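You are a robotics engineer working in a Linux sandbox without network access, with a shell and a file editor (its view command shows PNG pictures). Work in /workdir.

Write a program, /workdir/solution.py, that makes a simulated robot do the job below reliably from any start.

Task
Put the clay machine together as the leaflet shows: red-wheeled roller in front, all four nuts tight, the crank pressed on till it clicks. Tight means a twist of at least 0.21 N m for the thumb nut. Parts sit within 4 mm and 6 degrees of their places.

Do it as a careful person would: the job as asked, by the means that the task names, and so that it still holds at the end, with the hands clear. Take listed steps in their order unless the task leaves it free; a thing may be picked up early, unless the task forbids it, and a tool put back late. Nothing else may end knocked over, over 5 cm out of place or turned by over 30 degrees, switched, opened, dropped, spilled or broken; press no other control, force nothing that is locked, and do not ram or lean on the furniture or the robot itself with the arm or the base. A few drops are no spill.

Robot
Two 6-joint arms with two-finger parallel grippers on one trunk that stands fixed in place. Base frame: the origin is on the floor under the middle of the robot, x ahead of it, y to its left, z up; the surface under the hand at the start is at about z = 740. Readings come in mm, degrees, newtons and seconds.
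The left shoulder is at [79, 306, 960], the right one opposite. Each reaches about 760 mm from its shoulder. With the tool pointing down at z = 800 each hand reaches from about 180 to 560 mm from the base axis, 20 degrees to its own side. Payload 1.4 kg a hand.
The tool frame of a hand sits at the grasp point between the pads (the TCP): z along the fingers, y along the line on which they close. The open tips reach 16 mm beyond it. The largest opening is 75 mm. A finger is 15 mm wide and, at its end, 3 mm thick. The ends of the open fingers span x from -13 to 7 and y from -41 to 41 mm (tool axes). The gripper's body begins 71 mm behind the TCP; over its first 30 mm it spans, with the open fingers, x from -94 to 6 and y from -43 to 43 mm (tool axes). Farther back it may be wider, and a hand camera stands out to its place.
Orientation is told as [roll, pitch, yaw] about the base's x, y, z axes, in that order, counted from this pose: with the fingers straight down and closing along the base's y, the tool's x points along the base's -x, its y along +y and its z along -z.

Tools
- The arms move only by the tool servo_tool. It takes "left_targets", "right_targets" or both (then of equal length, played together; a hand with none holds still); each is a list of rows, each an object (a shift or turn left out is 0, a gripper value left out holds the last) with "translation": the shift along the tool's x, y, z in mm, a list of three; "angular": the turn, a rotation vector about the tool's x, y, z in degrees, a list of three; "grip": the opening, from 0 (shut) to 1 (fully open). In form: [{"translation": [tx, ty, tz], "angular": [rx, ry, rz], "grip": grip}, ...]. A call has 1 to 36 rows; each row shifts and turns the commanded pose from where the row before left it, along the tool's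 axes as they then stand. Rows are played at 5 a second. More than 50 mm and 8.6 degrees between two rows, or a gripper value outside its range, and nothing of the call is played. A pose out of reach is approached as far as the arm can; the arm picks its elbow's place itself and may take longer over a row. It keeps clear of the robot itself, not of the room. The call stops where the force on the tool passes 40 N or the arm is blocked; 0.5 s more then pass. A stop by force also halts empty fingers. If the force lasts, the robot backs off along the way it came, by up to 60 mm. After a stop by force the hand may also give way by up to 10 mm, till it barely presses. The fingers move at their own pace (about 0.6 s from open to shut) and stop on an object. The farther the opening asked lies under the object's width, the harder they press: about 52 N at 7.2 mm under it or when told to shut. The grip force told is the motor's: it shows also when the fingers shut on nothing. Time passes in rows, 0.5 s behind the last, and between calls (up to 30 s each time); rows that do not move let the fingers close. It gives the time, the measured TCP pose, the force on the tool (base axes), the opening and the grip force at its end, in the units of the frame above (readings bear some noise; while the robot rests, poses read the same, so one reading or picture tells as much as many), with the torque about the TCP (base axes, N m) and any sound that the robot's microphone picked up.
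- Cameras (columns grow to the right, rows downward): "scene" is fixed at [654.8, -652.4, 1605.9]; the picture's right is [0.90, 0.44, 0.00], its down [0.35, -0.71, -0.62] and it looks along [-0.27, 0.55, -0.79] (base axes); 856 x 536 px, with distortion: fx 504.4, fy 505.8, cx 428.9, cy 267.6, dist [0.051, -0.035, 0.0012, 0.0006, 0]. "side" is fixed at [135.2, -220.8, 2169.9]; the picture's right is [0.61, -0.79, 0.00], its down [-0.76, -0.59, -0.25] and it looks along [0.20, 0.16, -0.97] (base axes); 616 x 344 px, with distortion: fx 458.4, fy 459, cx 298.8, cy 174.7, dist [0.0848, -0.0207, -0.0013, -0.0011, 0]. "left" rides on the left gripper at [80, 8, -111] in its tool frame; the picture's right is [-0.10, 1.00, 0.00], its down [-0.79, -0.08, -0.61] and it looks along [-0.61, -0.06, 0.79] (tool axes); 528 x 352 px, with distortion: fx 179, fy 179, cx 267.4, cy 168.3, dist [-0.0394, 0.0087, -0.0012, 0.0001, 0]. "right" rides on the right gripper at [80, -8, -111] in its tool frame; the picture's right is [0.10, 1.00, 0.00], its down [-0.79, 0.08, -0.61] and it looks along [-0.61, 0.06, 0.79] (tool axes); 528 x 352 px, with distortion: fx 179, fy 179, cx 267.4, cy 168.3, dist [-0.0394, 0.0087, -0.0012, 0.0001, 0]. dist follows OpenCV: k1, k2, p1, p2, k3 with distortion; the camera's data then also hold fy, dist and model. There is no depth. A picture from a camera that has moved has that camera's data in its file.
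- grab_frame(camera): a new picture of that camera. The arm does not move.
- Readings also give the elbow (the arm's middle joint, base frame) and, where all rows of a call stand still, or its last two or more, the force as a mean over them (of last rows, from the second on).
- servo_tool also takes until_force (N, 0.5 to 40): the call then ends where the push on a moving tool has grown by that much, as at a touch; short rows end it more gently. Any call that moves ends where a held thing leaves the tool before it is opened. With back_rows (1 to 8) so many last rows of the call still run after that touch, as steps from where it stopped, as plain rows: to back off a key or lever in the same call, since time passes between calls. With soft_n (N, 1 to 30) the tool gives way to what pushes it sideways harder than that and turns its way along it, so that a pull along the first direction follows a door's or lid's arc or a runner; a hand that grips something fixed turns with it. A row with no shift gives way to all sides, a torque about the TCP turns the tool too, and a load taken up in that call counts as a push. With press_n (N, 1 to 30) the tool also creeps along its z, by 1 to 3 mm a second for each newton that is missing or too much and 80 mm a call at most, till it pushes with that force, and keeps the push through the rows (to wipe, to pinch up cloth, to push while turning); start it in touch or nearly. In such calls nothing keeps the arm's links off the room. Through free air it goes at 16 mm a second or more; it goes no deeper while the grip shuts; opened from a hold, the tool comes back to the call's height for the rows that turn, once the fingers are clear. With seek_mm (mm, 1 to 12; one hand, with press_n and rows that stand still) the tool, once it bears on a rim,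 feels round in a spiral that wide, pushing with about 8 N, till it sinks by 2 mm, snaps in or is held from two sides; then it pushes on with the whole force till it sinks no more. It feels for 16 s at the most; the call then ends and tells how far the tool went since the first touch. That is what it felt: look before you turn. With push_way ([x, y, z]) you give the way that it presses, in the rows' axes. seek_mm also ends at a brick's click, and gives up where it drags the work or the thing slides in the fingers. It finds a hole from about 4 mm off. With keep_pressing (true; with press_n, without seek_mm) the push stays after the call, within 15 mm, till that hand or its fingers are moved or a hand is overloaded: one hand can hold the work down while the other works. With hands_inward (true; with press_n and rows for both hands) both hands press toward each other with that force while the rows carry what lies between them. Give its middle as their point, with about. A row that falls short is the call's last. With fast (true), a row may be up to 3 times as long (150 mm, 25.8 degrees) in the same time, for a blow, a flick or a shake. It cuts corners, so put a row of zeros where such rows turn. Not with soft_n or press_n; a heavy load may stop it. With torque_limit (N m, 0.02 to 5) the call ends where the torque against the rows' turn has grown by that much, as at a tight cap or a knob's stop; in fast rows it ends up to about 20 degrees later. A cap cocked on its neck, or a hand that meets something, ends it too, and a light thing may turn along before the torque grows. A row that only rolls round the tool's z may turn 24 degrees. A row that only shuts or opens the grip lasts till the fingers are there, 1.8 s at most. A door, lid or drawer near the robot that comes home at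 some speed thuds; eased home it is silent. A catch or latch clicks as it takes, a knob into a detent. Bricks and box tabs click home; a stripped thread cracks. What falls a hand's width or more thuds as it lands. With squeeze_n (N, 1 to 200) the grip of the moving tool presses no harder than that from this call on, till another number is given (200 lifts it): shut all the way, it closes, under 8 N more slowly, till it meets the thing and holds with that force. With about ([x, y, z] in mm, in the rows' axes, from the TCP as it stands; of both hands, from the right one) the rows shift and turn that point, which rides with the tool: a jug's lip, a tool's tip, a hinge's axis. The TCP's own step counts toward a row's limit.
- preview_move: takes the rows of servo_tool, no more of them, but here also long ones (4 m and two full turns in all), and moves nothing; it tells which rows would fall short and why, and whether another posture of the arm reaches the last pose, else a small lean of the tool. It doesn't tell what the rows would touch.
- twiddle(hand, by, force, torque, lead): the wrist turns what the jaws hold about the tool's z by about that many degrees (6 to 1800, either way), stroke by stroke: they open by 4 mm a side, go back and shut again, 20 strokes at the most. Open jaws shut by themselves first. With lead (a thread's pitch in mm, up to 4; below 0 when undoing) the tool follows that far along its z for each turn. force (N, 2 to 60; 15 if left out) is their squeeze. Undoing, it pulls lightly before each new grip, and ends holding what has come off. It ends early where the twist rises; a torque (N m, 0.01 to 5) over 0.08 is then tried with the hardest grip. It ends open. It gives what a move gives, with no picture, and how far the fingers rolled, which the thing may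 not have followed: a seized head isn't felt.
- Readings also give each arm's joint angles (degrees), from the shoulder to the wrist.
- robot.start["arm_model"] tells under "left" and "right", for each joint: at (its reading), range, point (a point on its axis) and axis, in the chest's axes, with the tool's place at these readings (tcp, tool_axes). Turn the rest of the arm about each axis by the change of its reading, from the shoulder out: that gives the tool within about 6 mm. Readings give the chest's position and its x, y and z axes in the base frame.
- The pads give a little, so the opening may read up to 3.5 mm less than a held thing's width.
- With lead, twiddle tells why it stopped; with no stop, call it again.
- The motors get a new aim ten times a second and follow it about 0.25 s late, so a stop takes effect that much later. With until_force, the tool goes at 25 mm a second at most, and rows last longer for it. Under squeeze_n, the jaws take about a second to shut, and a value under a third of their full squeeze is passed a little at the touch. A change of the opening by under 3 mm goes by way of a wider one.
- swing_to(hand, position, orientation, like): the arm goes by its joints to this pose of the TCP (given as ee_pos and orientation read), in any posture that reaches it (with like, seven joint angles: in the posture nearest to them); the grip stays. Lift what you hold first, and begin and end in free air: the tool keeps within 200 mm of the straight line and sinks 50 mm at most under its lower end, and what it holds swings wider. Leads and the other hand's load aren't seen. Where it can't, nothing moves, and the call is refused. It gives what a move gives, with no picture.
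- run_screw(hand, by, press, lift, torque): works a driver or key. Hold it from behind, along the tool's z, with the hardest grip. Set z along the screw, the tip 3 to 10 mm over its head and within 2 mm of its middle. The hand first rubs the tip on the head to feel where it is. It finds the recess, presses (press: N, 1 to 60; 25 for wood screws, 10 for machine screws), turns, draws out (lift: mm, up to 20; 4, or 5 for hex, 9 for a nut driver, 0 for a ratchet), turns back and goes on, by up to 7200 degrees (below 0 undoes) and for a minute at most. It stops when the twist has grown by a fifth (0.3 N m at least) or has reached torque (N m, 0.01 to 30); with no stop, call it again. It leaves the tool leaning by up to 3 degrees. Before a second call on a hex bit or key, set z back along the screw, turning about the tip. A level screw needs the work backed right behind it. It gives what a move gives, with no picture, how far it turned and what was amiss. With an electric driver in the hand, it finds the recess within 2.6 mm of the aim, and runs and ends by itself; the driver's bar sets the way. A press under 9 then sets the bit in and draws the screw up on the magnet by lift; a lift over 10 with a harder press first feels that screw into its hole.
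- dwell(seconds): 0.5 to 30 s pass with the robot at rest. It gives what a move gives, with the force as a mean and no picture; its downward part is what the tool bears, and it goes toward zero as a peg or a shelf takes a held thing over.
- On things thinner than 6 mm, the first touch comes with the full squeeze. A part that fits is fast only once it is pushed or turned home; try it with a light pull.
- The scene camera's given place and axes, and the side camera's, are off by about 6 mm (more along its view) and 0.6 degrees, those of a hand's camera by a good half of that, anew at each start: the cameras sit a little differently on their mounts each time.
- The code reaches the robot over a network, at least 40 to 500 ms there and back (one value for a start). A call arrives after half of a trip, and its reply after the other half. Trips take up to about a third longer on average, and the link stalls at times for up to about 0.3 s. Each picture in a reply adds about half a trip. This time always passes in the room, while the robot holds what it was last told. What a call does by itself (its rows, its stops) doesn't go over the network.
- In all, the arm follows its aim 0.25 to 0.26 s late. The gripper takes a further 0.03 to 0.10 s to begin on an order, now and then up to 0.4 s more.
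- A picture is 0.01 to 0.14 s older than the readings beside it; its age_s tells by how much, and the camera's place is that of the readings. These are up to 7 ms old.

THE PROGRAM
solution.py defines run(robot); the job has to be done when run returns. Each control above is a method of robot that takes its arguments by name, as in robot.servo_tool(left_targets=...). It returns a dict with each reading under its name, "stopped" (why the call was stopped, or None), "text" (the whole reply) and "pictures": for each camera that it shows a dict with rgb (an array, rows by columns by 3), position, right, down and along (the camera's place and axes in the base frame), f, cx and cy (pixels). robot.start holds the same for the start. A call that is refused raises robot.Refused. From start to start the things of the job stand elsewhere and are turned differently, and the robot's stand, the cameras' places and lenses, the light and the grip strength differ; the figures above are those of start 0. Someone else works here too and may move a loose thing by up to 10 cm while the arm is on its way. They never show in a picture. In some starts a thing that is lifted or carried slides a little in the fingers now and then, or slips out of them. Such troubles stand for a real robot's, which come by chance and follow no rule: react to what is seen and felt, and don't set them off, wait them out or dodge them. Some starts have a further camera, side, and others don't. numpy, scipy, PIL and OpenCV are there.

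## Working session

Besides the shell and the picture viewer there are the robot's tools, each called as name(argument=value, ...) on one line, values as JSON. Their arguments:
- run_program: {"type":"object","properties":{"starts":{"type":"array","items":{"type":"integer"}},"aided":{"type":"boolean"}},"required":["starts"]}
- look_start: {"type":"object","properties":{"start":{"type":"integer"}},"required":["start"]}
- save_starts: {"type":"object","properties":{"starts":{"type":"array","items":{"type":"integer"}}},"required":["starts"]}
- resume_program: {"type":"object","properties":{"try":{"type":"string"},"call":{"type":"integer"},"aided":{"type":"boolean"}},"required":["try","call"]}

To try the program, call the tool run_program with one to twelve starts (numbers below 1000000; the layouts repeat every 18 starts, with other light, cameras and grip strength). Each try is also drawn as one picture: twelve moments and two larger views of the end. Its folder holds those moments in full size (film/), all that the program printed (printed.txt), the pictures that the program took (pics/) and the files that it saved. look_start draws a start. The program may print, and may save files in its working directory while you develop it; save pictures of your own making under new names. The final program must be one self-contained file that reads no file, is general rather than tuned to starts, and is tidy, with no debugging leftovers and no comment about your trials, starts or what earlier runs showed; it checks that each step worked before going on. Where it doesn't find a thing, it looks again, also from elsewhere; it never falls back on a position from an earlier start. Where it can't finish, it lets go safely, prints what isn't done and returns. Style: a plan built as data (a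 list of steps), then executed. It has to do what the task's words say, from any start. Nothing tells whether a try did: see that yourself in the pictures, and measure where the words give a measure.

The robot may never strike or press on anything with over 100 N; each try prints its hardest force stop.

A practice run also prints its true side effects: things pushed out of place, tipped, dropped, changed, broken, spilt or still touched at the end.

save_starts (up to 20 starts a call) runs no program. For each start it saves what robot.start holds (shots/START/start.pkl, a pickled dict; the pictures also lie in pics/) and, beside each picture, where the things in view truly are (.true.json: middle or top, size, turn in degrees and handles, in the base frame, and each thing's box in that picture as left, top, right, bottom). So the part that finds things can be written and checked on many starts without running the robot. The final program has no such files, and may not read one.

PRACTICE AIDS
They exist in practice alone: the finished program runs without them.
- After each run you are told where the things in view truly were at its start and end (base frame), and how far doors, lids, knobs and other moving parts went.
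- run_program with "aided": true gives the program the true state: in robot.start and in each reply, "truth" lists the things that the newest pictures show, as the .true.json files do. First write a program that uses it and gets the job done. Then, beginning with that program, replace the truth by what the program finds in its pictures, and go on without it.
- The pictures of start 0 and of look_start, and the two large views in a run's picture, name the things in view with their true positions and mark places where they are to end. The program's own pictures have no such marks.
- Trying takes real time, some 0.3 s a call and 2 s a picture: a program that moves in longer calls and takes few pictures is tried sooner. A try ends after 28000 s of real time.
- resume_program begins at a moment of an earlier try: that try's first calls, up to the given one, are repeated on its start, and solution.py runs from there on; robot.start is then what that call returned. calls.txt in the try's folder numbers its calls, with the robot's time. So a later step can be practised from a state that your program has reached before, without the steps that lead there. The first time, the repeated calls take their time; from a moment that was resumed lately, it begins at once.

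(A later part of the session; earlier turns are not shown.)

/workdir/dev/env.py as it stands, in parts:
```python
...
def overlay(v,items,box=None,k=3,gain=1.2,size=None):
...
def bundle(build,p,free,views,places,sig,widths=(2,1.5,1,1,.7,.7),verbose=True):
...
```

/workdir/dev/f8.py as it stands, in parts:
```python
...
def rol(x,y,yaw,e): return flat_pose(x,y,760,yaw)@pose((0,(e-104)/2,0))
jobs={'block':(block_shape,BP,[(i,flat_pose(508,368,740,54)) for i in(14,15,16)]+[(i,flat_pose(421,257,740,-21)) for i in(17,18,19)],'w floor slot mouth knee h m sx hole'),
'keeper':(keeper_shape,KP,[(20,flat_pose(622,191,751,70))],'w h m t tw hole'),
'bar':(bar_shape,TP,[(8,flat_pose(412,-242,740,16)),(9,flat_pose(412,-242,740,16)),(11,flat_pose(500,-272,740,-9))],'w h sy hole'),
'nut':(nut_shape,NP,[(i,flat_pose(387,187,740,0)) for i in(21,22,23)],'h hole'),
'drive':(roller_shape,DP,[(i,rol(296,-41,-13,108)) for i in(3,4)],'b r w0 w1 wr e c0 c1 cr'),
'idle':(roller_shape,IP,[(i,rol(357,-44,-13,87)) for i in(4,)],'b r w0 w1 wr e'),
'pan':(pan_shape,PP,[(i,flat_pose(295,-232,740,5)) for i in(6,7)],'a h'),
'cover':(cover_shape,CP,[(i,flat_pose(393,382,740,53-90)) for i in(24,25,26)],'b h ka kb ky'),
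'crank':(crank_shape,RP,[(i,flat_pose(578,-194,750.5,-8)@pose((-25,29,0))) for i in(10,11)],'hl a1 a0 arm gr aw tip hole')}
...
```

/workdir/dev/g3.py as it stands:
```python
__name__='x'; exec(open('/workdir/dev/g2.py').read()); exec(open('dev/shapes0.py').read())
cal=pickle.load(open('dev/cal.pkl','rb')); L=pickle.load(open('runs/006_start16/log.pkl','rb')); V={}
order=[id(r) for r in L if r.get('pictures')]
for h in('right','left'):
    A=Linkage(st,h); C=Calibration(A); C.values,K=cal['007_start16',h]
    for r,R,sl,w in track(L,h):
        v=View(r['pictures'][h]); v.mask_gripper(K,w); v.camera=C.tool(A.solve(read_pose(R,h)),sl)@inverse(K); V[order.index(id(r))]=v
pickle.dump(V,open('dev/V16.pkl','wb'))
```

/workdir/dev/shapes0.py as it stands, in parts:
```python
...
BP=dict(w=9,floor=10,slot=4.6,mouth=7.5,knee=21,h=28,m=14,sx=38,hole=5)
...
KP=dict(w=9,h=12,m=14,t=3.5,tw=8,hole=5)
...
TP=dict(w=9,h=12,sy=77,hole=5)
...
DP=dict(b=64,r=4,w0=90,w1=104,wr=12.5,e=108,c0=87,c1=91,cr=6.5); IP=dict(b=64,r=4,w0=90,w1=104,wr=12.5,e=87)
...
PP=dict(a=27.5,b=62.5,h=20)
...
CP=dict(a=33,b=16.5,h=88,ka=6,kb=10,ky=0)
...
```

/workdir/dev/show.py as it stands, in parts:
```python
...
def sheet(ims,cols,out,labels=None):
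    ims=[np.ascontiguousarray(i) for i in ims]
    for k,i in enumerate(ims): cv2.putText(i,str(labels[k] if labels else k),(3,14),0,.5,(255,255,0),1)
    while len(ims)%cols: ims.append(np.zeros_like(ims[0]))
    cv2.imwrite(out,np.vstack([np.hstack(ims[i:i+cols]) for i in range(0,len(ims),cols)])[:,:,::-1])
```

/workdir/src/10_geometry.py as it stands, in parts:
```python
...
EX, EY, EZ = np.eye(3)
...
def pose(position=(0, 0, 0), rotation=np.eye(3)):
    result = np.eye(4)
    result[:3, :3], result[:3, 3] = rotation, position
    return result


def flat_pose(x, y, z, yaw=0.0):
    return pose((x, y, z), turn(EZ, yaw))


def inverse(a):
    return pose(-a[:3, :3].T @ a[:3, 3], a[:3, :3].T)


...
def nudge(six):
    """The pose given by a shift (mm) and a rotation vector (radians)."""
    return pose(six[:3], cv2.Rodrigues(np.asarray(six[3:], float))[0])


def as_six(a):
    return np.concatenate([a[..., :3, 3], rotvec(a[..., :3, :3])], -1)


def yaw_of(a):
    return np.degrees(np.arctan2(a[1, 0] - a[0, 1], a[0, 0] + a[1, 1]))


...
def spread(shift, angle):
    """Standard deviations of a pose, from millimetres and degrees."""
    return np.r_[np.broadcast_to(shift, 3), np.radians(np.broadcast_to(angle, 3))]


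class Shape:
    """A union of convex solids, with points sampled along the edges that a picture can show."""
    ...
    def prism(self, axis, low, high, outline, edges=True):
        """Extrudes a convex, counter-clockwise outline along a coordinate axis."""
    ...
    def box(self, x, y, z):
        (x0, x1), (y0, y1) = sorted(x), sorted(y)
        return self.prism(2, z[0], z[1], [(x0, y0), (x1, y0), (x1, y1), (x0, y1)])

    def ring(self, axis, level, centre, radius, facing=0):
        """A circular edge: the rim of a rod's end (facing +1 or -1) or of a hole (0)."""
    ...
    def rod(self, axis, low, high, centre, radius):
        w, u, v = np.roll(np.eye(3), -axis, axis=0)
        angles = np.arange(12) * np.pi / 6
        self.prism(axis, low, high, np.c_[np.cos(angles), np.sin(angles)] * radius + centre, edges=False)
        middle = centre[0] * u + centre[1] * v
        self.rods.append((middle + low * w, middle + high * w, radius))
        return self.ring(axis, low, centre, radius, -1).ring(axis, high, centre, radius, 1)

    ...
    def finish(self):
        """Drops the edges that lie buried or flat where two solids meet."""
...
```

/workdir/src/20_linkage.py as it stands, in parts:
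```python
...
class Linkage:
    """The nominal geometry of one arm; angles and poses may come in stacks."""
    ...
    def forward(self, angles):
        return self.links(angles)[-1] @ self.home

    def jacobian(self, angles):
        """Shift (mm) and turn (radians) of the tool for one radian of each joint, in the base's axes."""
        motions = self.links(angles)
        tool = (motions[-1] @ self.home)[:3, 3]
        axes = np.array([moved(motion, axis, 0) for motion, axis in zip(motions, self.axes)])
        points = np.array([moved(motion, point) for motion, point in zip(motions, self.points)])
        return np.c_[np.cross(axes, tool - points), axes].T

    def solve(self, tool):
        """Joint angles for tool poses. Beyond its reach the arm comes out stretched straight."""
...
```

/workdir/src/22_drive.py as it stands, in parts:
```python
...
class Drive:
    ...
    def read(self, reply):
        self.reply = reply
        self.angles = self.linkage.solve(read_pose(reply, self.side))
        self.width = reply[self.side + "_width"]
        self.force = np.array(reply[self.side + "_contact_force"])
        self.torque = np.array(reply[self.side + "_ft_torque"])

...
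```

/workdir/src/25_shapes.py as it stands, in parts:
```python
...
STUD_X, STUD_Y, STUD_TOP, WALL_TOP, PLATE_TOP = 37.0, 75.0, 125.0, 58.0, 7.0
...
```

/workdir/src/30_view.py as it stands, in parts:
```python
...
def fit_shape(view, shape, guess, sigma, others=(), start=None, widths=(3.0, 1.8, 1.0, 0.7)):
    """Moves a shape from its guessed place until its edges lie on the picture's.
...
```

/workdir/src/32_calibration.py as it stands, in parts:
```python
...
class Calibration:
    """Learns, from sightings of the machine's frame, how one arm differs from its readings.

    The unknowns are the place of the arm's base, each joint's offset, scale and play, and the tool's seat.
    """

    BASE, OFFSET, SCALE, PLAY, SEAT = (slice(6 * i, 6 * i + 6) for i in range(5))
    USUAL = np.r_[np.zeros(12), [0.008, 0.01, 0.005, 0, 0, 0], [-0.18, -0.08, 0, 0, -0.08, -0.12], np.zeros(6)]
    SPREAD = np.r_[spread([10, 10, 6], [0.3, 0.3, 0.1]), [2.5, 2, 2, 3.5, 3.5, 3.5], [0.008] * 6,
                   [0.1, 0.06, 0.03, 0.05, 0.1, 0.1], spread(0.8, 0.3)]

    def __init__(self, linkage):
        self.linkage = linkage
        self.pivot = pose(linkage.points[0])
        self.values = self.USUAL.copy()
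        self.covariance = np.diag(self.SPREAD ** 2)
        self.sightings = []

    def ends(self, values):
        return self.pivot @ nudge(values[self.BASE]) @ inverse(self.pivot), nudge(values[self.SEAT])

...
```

View /workdir/v/a.png

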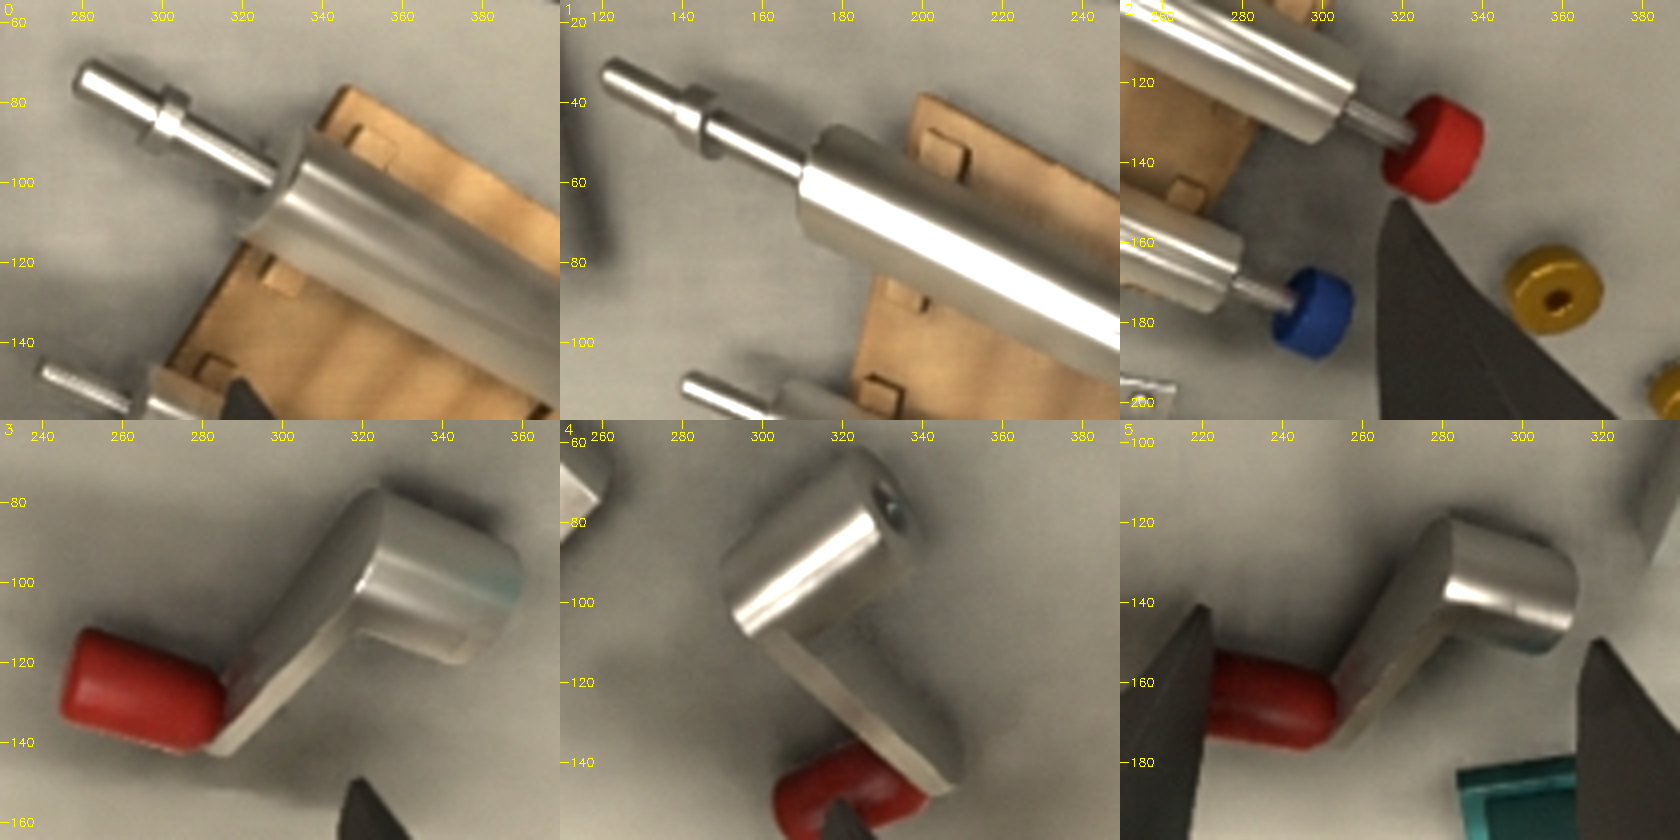

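```bash
cd /workdir && cat > dev/g4.py <<'E'
exec(open('/workdir/dev/g3.py').read().replace("pickle.dump(V,open('dev/V16.pkl','wb'))",""))
def crank_shape(p):
    s=Shape().rod(1,-p['hl'],0,(0,0),p['hr']).rod(1,-58,-p['hl'],(0,p['arm']),p['gr']).rod(1,-p['hl'],-p['a0'],(0,p['arm']),p['aw'])
    s.box((0,p['arm']),(-p['hl'],-p['a0']),(-p['aw'],p['aw'])).ring(1,0,(0,0),p['hole'])
    return s.finish()
RP=dict(hl=28,hr=10.5,a0=22,arm=50,gr=9,aw=9.5,hole=4.5)
def rol(x,y,yaw,e): return flat_pose(x,y,760,yaw)@pose((0,(e-104)/2,0))
BP.update(floor=7,slot=4.7,mouth=7.4,knee=21.8,m=13.5,sx=37,hole=4.55); TP.update(sy=75,hole=4.8); KP.update(h=11,m=13.5,t=3,tw=7.5,hole=4.5); CP.update(h=85,ka=5.4,kb=10.7,ky=2)
jobs={'block':(block_shape,BP,[(i,flat_pose(508,368,740,54)) for i in(14,15,16)]+[(i,flat_pose(421,257,740,-21)) for i in(17,18,19)],'w floor slot mouth knee h m sx hole'),
'keeper':(keeper_shape,KP,[(20,flat_pose(622,191,752,70))],'w h m t tw hole'),
'bar':(bar_shape,TP,[(8,flat_pose(412,-242,740,16)),(9,flat_pose(412,-242,740,16)),(11,flat_pose(500,-272,740,-9)),(12,flat_pose(500,-272,740,-9))],'w h sy hole'),
'drive':(roller_shape,DP,[(i,rol(296,-41,-13,108)) for i in(3,4,5)],'b r w0 w1 wr e c0 c1 cr'),
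'idle':(roller_shape,IP,[(i,rol(357,-44,-13,87)) for i in(3,4,5)],'b r w0 w1 wr e'),
'pan':(pan_shape,PP,[(i,flat_pose(295,-232,740,5)) for i in(3,6,7)],'a h'),
'cover':(cover_shape,CP,[(i,flat_pose(393,382,740,53-90)) for i in(24,25,26)],'b h ka kb ky'),
'crank':(crank_shape,RP,[(i,flat_pose(578,-194,750.5,-8)@pose((-24.5,29,0))) for i in(10,11,12)],'hl hr a0 arm gr aw hole')}
ims=[]
for name in sys.argv[1:]:
    build,p,obs,free=jobs[name]; S=build(p); W=[];T=[]
    for i,P in obs:
        v=V[i]; g=inverse(v.camera)@pose((3,14,0))@P
        f=max((fit_shape(v,S,g,spread([8,8,2],[.5,.5,2]),start=g@pose((dx,dy,0)),widths=(3,2,1,.7)) for dx in(-6,0,6) for dy in(-6,0,6)),key=lambda f:f.score)
        W.append(v);T.append(f.place)
    print(name,end=' '); p,T=bundle(build,p,free.split(),W,T,spread([5,5,1.5],[.3,.3,2])); S=build(p)
    for v,t,(i,P) in zip(W,T,obs): w=v.camera@t; print('   ',(w-P)[:3,3],yaw_of(inverse(P)@w).round(1))
    big=name in('bar','drive','idle','pan'); ims+=[overlay(v,[(S,t)],size=(253,143) if big else (138,78),k=2.1 if big else 3.85,gain=1.4) for v,t in zip(W,T)]
sheet([cv2.resize(i,(531,300)) for i in ims],3,'v/a.png')
E
python dev/g4.py drive idle pan crank
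```

```text
drive {'b': (65.0, 0.46), 'r': (4.2, 0.14), 'w0': (92.82, 1.06), 'w1': (105.34, 1.39), 'wr': (12.12, 0.35), 'e': (107.82, 0.69), 'c0': (88.92, 0.6), 'c1': (91.48, 0.58), 'cr': (8.77, 0.2)} [0.32 0.26 0.44]
    [ 7.15 22.76 -5.97] -0.2
    [ 6.17 19.68 -3.91] 0.1
    [ 7.21 17.99 -5.26] -0.3
idle {'b': (63.78, 0.51), 'r': (3.33, 0.17), 'w0': (88.77, 0.75), 'w1': (88.86, 0.9), 'wr': (13.38, 0.24), 'e': (88.08, 0.68)} [0.39 0.35 0.48]
    [ 4.75  8.73 -3.35] 0.2
    [ 6.08 18.78 -1.31] 1.4
    [ 7.29 11.83 -4.74] -0.1
pan {'a': (27.58, 0.08), 'h': (19.44, 0.36)} [0.42 0.36 0.24]
    [-1.12  4.05 -4.07] 0.0
    [ 0.02  4.68 -4.69] 0.1
    [ 0.72  6.65 -0.11] 0.1
crank {'hl': (28.05, 0.49), 'hr': (10.53, 0.26), 'a0': (22.27, 0.57), 'arm': (49.88, 0.61), 'gr': (9.11, 0.17), 'aw': (9.13, 0.27), 'hole': (4.5, 4.47)} [0.18 0.12 0.15]
    [-2.1   5.46  0.23] 1.2
    [1.28 9.63 0.52] -0.0
    [-3.09 21.41  1.41] -1.2
```

View /workdir/v/a.png

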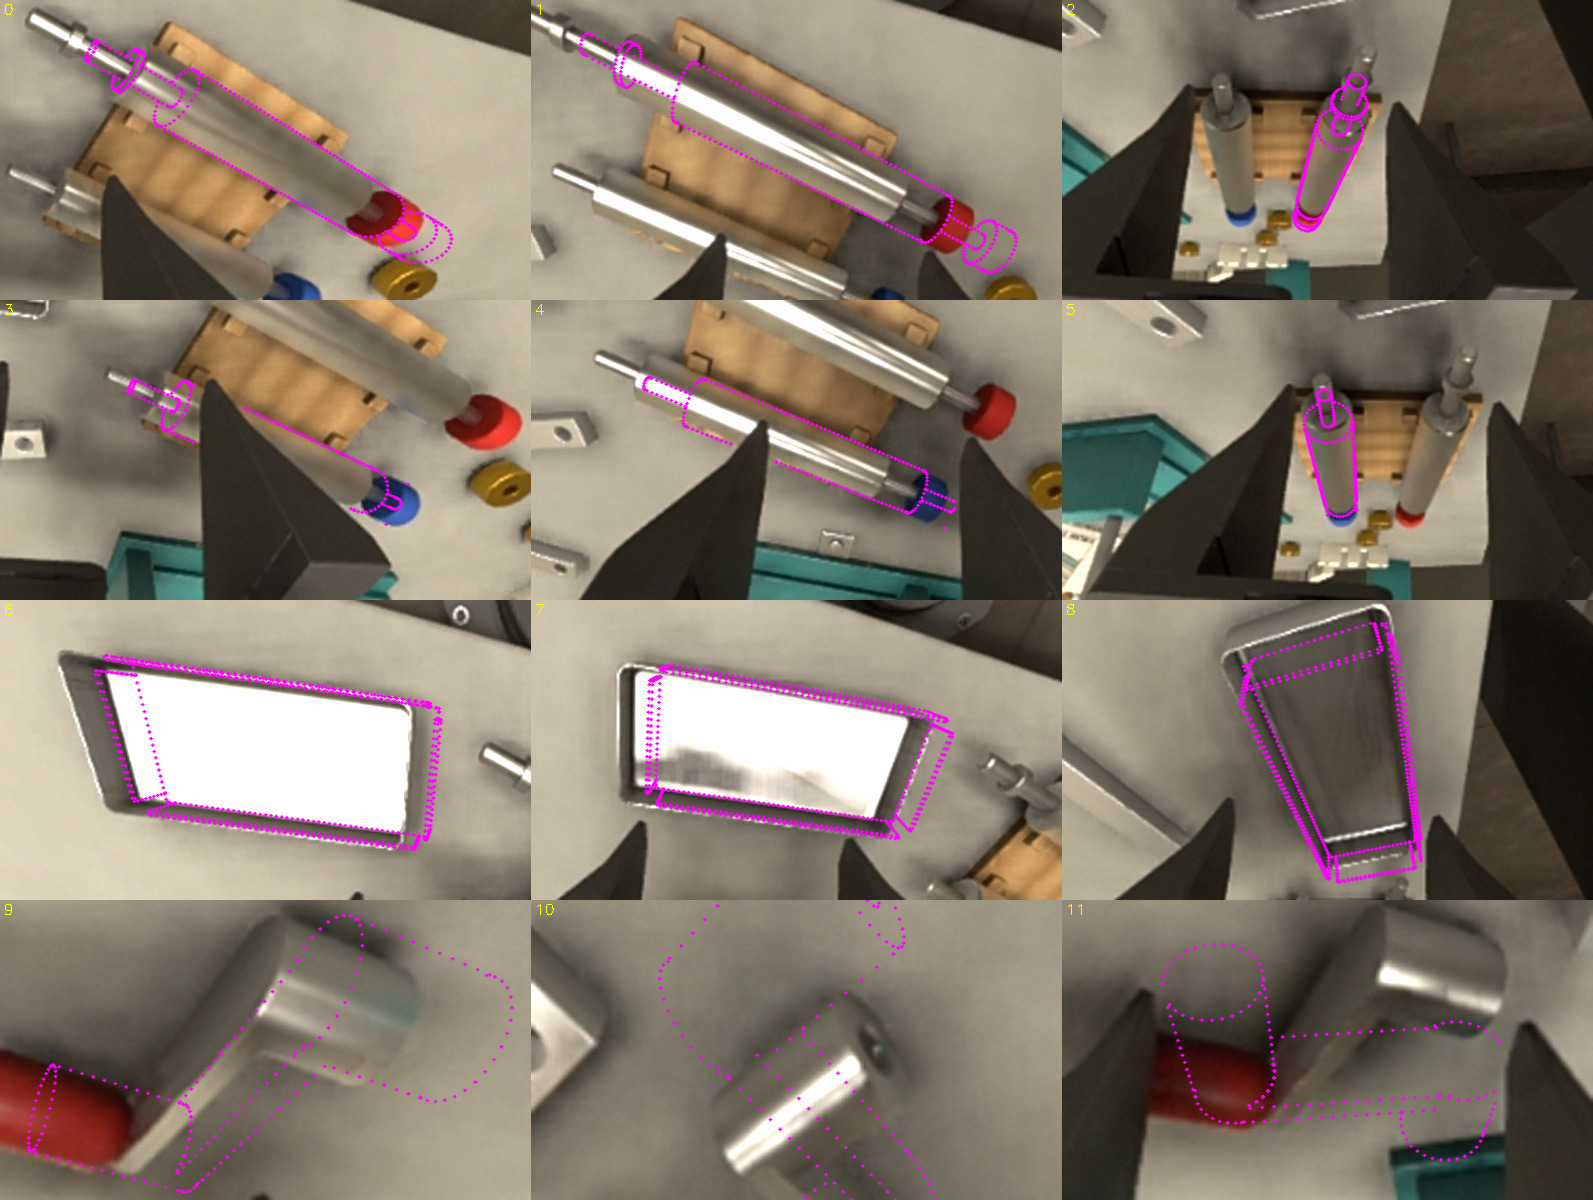

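```bash
cd /workdir && sed -i 's/pose((3,14,0))/pose((3,-8,-2))/; s/for dx in(-6,0,6) for dy in(-6,0,6)/for dx in(-6,0,6) for dy in(-12,-6,0,6)/' dev/g4.py && python dev/g4.py drive idle pan crank
```

```text
drive {'b': (65.29, 0.37), 'r': (4.04, 0.1), 'w0': (89.92, 0.54), 'w1': (103.5, 0.64), 'wr': (12.95, 0.16), 'e': (110.79, 0.59), 'c0': (90.03, 0.53), 'c1': (94.71, 0.54), 'cr': (6.55, 0.17)} [0.5  0.5  0.56]
    [ 1.45 -1.27 -4.7 ] -0.2
    [ 0.93 -4.15 -4.79] -0.1
    [ 3.66  2.8  -5.12] -0.3
idle {'b': (64.91, 0.42), 'r': (4.17, 0.15), 'w0': (89.82, 0.62), 'w1': (103.31, 0.72), 'wr': (13.13, 0.18), 'e': (87.98, 0.62)} [0.47 0.45 0.63]
    [ 4.27  1.35 -7.27] -0.1
    [ 1.89 -5.   -4.22] -0.0
    [ 5.    1.72 -5.03] -0.1
pan {'a': (27.31, 0.06), 'h': (20.2, 0.27)} [0.46 0.48 0.3 ]
    [-0.34 -7.66 -2.01] 0.0
    [ 2.38 -4.65 -8.21] -0.1
    [ 2.23 -3.75 -2.16] -0.2
crank {'hl': (27.85, 0.32), 'hr': (9.88, 0.16), 'a0': (22.44, 0.34), 'arm': (49.28, 0.52), 'gr': (9.31, 0.19), 'aw': (9.29, 0.22), 'hole': (3.66, 0.7)} [0.41 0.18 0.17]
    [ 3.07 -4.56 -2.24] -1.3
    [ 9.9  -2.32 -0.57] -1.9
    [-3.77 -4.69 -2.7 ] -0.2
```

View /workdir/v/a.png

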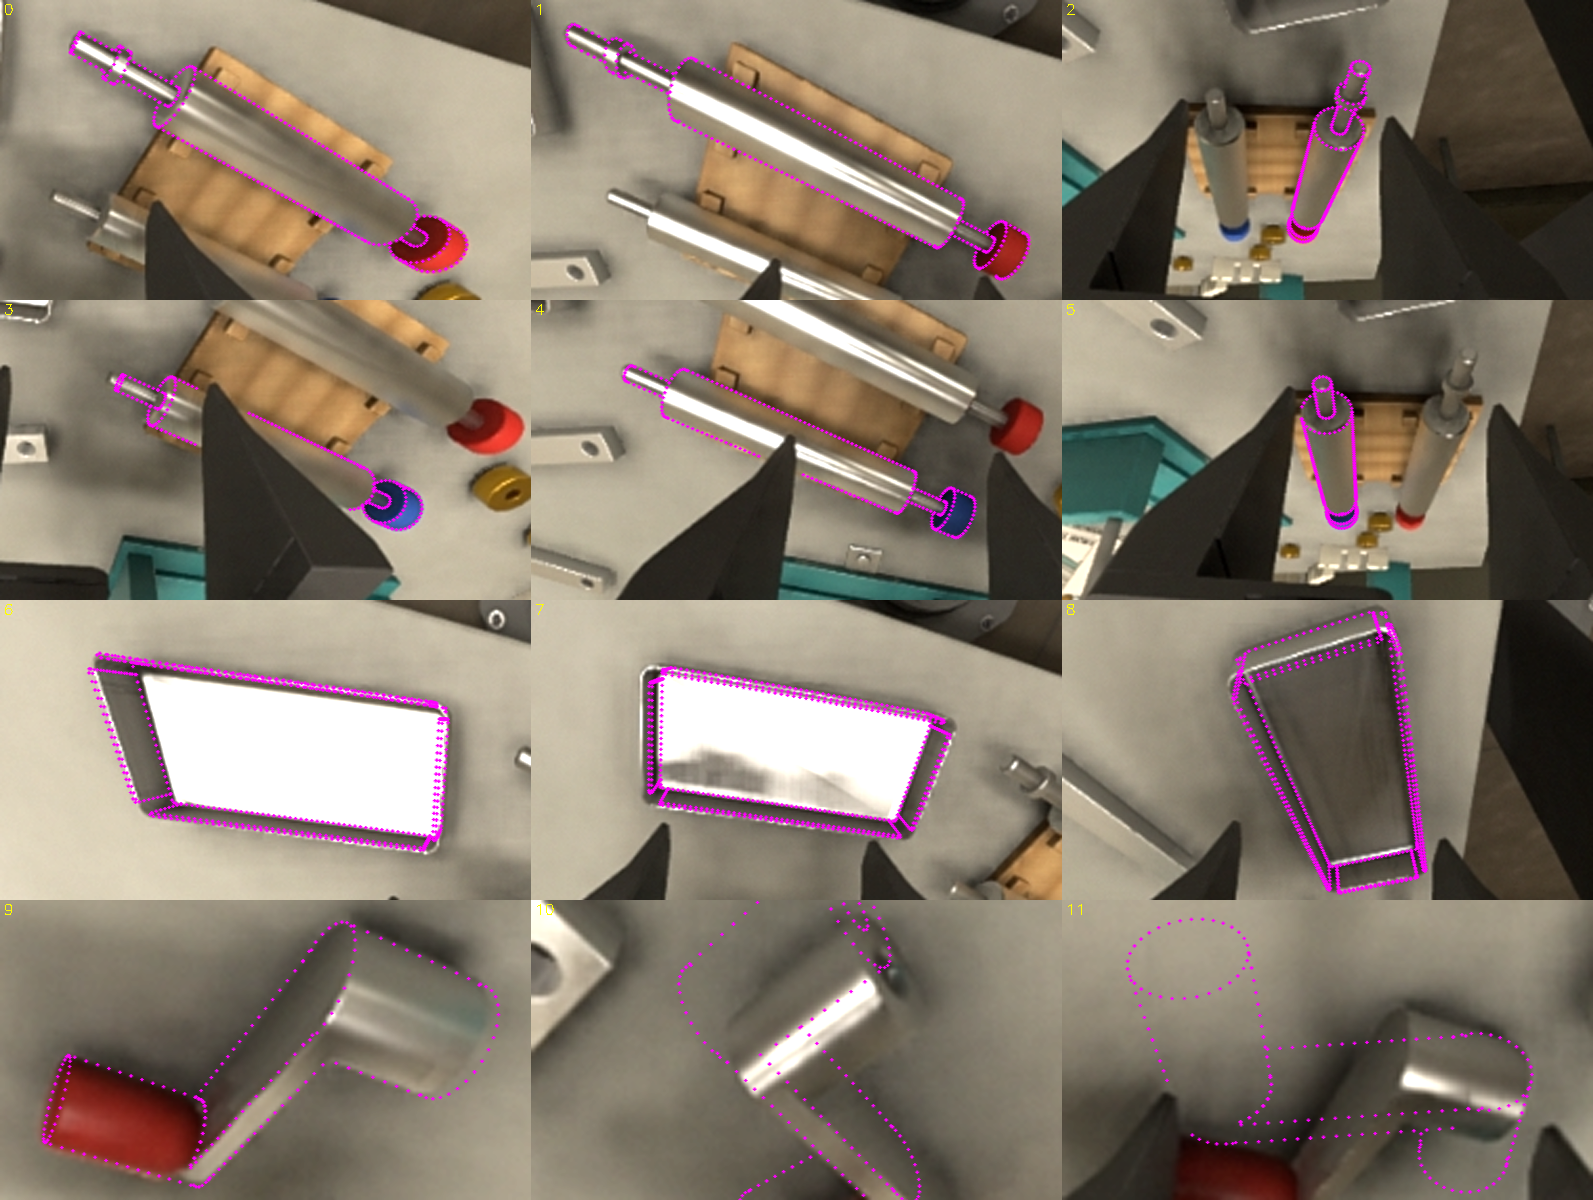

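```bash
cd /workdir && python dev/g4.py block keeper bar cover | grep -v '^  ' ; cat >> src/25_shapes.py <<'E'


def block_shape():
    shape = Shape().box((-47, 47), (-9, 9), (0, 7))
    shape.prism(1, -9, 9, [(7, -8.8), (21.8, -8.8), (28, -6.1), (28, 6.1), (21.8, 8.8), (7, 8.8)])
    for side in (-1, 1):
        outline = [(7, 18.2), (21.8, 18.2), (28, 20.9), (28, 47), (7, 47)]
        shape.prism(1, -9, 9, [(z, side * x) for z, x in outline[::side]]).ring(2, 28, (side * STUD_X, 0), 4.55)
    return shape.finish()


def keeper_shape():
    shape = Shape().box((-47, 47), (-9, 9), (0, 11))
    for side in (-1, 1):
        shape.box((side * 10.5, side * 16.5), (-7.5, 7.5), (-12, 0)).ring(2, 11, (side * STUD_X, 0), 4.55)
    return shape.finish()


def bar_shape():
    return Shape().box((-9, 9), (-86, 86), (0, 12)).ring(2, 12, (0, -STUD_Y), 4.7).ring(2, 12, (0, STUD_Y), 4.7).finish()


def nut_shape():
    return Shape().rod(2, 0, 16, (0, 0), 13.8).ring(2, 16, (0, 0), 4.1).finish()


def roller_shape(driven):
    shape = Shape().rod(1, -65, 65, (0, 0), 13).rod(1, 65, 90, (0, 0), 4).rod(1, 90, 103, (0, 0), 13)
    if driven:
        shape.rod(1, -94, -89.5, (0, 0), 6.5)
    return shape.rod(1, -109.5 if driven else -88, -65, (0, 0), 4).finish()


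def pan_shape():
    shape = Shape().box((-26.3, 26.3), (-61.3, 61.3), (0, 1.2))
    for side in (-1, 1):
        shape.box((side * 26.3, side * 27.5), (-58, 58), (0, 20)).box((-23, 23), (side * 61.3, side * 62.5), (0, 20))
    shape.finish()
    level = abs(shape.tangents[:, 2]) < 0.5
    shape.points, shape.tangents = shape.points[level], shape.tangents[level]
    return shape


def cover_shape():
    shape = Shape().box((-33, 33), (-16.5, 16.5), (82, 85)).box((-33, 33), (13.5, 16.5), (0, 82))
    for side in (-1, 1):
        shape.box((side * 30, side * 33), (-16.5, 13.5), (0, 82))
    return shape.box((-5.4, 5.4), (-8.7, 12.7), (85, 103)).finish()


def crank_shape():
    shape = Shape().rod(1, -28, 0, (0, 0), 10.2).rod(1, -58, -28, (0, 49.5), 9.3).rod(1, -28, -22.4, (0, 49.5), 9.3)
    return shape.box((0, 49.5), (-28, -22.4), (-9.3, 9.3)).ring(1, 0, (0, 0), 4.3).finish()
E
cat > src/22_drive.py <<'E'
# ---------------------------------------------------------------- moving the joints

STIFFNESS = np.array([80, 80, 80, 12, 10, 10]) * 1000.0


def read_pose(reply, side):
    rotation = Rotation.from_euler("xyz", reply[side + "_orientation"], degrees=True).as_matrix()
    return pose(reply[side + "_ee_pos"], rotation * [-1, 1, -1])


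def eased(count):
    share = np.linspace(0, 1, count + 1)[1:]
    return share * share * (3 - 2 * share)


class Drive:
    """Moves one arm through joint angles, leading each joint by the lag that friction and load cause."""

    def __init__(self, robot, side):
        self.robot, self.side = robot, side
        self.linkage = Linkage(robot.start, side)
        self.lag = np.array([0.4, 1.55, 0.85, 0.85, 0.9, 0.95])
        self.sag = np.zeros(6)
        self.weight = 0.0
        self.slack = np.zeros(6)
        self.aim = self.angles = self.linkage.solve(read_pose(robot.start, side))
        self.read(robot.start)

    def read(self, reply):
        before, self.reply = self.angles, reply
        self.angles = self.linkage.solve(read_pose(reply, self.side))
        self.slack = np.clip(self.slack + (self.angles - before) / 0.2, -1, 1)
        self.width = reply[self.side + "_width"]
        self.force = np.array(reply[self.side + "_contact_force"])
        self.torque = np.array(reply[self.side + "_ft_torque"])
        if "commanded pose is now the measured" in reply["text"]:
            self.aim = self.angles

    def rows_to(self, aim):
        """The rows that lead from the present aim to the next."""
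        count = 1
        while True:
            poses = self.linkage.forward(np.linspace(self.aim, aim, count + 1))
            steps = as_six(np.linalg.inv(poses[:-1]) @ poses[1:])
            shifts, turns = steps[:, :3], np.degrees(steps[:, 3:])
            if np.linalg.norm(shifts, axis=1).max() < 49 and np.linalg.norm(turns, axis=1).max() < 8.5:
                self.aim = aim
                return [{"translation": s.tolist(), "angular": t.tolist()} for s, t in zip(shifts, turns)]
            count += 1

    def send(self, aims, grips=None, **options):
        """Plays the aims, with the openings (mm) that grips gives by index; tells whether all were played."""
        waiting = list(enumerate(aims))
        while waiting:
            rows = []
            while waiting and len(rows) < 33:
                index, aim = waiting.pop(0)
                rows += self.rows_to(aim)
                if grips and index in grips:
                    rows[-1]["grip"] = float(np.clip(grips[index] / 75, 0, 1))
            self.read(self.robot.servo_tool(**{self.side + "_targets": rows}, **options))
            if self.reply["stopped"]:
                return False
        return True

    def yielding(self, angles, force):
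        """How far, in degrees, the aims must lead the joints for the tool to push with a force."""
        return np.degrees(np.asarray(force) @ self.linkage.jacobian(angles)[:3] / STIFFNESS)

    def resting(self, angles):
        return angles + self.sag + self.yielding(angles, self.weight * EZ)

    def leading(self, path, start):
        """Aims for a path of joint angles, and the way in which each joint moves last."""
        aims, ways, turned = [], np.zeros(6), start
        for angles in path:
            moves = abs(angles - turned) > 0.12 * (ways * (angles - turned) <= 0)
            ways = np.where(moves, np.sign(angles - turned), ways)
            turned = np.where(moves, angles, turned)
            aims.append(self.resting(angles) + ways * self.lag)
        return aims, ways

    def follow(self, path, grip=None, free=True):
        """Takes the joints along a path. In free air, what they miss by corrects the next lead."""
        before = self.angles
        aims, ways = self.leading(path, before)
        done = self.send([*aims, aims[-1], self.resting(path[-1])], None if grip is None else {0: grip})
        if done and free:
            miss = np.clip(path[-1] - self.angles, -0.8, 0.8) * abs(ways)
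            self.sag = np.clip(self.sag + 0.25 * miss, -3, 3)
            self.lag = np.clip(self.lag + 0.1 * miss * ways, 0.1, 2.5)
        return done
E
python - <<'E'
s=open('/workdir/src/32_calibration.py').read()
s=s.replace('''    def __init__(self, linkage):
        self.linkage = linkage
        self.pivot = pose(linkage.points[0])
''','''    def __init__(self, linkage, pivot):
        self.linkage, self.pivot = linkage, pivot
        self.levers = np.radians(linkage.jacobian(linkage.zero)[:3])
''').replace('''        return self.pivot @ nudge(values[self.BASE]) @ inverse(self.pivot), nudge(values[self.SEAT])''','''        """The base's and the seat's corrections; the base takes back most of what the offsets shift the tool by."""
        base = self.pivot @ nudge(values[self.BASE]) @ inverse(self.pivot)
        return pose(-self.levers @ values[self.OFFSET]) @ base, nudge(values[self.SEAT])''').replace("spread([10, 10, 6], [0.3, 0.3, 0.1]), [2.5, 2, 2, 3.5, 3.5, 3.5]","spread([11, 11, 7], [0.3, 0.3, 0.8]), [1.2, 1.2, 1.2, 4, 4, 4]")
open('/workdir/src/32_calibration.py','w').write(s)
E
sed -i 's/Calibration(A)/Calibration(A,F)/' dev/g2.py dev/g3.py; python dev/g2.py | grep -v '^ \[  ' | grep -A5 rest
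```

```text
block {'w': (9.02, 0.06), 'floor': (6.88, 0.38), 'slot': (4.67, 0.09), 'mouth': (7.37, 0.09), 'knee': (22.33, 0.36), 'h': (27.51, 0.26), 'm': (13.55, 0.06), 'sx': (37.14, 0.12), 'hole': (4.5, 0.08)} [0.56 0.23 0.15 0.62 0.62 0.58]
keeper {'w': (9.01, 0.15), 'h': (10.98, 0.38), 'm': (13.76, 0.34), 't': (3.32, 0.34), 'tw': (8.64, 0.39), 'hole': (4.16, 0.25)} [0.62]
bar {'w': (8.91, 0.07), 'h': (11.69, 0.19), 'sy': (75.24, 0.24), 'hole': (4.75, 0.12)} [0.75 0.63 0.27 0.59]
cover {'b': (16.56, 0.11), 'h': (84.8, 0.41), 'ka': (5.45, 0.19), 'kb': (10.14, 0.3), 'ky': (1.82, 0.33)} [0.43 0.52 0.42]
rest [   0.16    0.64 1259.27    0.72    0.7     0.76    0.11    0.17    0.07    1.67    0.08    0.06] [2.12 1.6  2.05 0.22 0.51 0.23] 0.13602545323209803
[[ -1.21 -18.54  -2.22   0.    -0.     0.01]
 [ -0.21  -0.11   0.02   0.02  -0.1   -0.07]
 [ -0.2    0.38   0.    -0.     0.    -0.  ]]
007_start16 left
[[   5.44    0.61 1453.     -1.61   14.76   -7.64    0.88    1.49    3.09    0.96    0.66    0.05]
rest [   0.18    0.63 1331.89    0.76    0.97    0.6     0.13    0.14    0.13    1.63    0.09    0.07] [1.33 2.42 1.34 0.26 0.29 0.28] 0.5886402899243546
[[ 1.54  1.91 -2.39  0.   -0.01  0.01]
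 [-1.01  0.04 -0.45 -2.18 -2.41 -4.16]
 [ 0.01  0.01 -0.   -0.01 -0.    0.  ]
 [-0.17 -0.06 -0.01  0.01 -0.08 -0.04]
 [-0.22 -0.06 -0.2  -0.    0.    0.  ]]
--
rest [   0.15    0.59 1272.77    0.63    0.79    0.77    0.15    0.16    0.1     1.74    0.09    0.06] [1.58 1.74 2.06 0.25 0.47 0.22] 0.14500058762786475
[[ -1.35 -18.62  -0.41   0.    -0.     0.01]
 [ -0.22  -0.1    0.02   0.01  -0.11  -0.09]
007_start34 left
[[   5.34    0.64 1452.     -2.4    14.79   -7.25    0.75    1.75    3.51    1.1     0.7     0.06]
rest [   0.18    0.66 1343.3     0.76    0.85    0.65    0.11    0.09    0.16    1.58    0.09    0.06] [1.95 2.52 1.64 0.25 0.14 0.36] 0.6184918077831235
[[ 1.72  1.61 -2.83  0.   -0.    0.  ]
 [-0.88  0.06 -0.43 -2.15 -2.39 -4.44]
 [ 0.    0.01  0.   -0.   -0.    0.  ]
 [-0.17 -0.06 -0.01 -0.   -0.08 -0.06]
 [-0.52 -0.17 -0.   -0.   -0.    0.  ]]
```

```bash
cd /workdir && wc -l src/* dev/* 2>/dev/null
```

```text
     5 src/00_head.py
   161 src/10_geometry.py
    71 src/20_linkage.py
    92 src/22_drive.py
    90 src/25_shapes.py
   185 src/30_view.py
    74 src/32_calibration.py
    19 dev/a2.py
    82 dev/base.py
     1 dev/cal.pkl
    15 dev/cam.py
    20 dev/e1.py
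    24 dev/e2.py
    12 dev/e3.py
    40 dev/e4.py
    27 dev/e5.py
    22 dev/e6.py
    13 dev/e7.py
    13 dev/e8.py
    37 dev/env.py
    14 dev/f1.py
    16 dev/f2.py
    27 dev/f3.py
    14 dev/f4.py
    38 dev/f5.py
    37 dev/f6.py
    28 dev/f7.py
    26 dev/f8.py
     0 dev/frames.json
    37 dev/g1.py
    26 dev/g2.py
     8 dev/g3.py
    27 dev/g4.py
    20 dev/harness.py
    43 dev/leaf.py
     3 dev/mk.sh
    32 dev/p3.py
    15 dev/r1.py
    16 dev/r2.py
    59 dev/shapes0.py
     8 dev/show.py
    16 dev/t.py
    20 dev/t2.py
   262 dev/true16.pkl
     1 dev/views.txt
    12 dev/zoom.py
  1808 total
```

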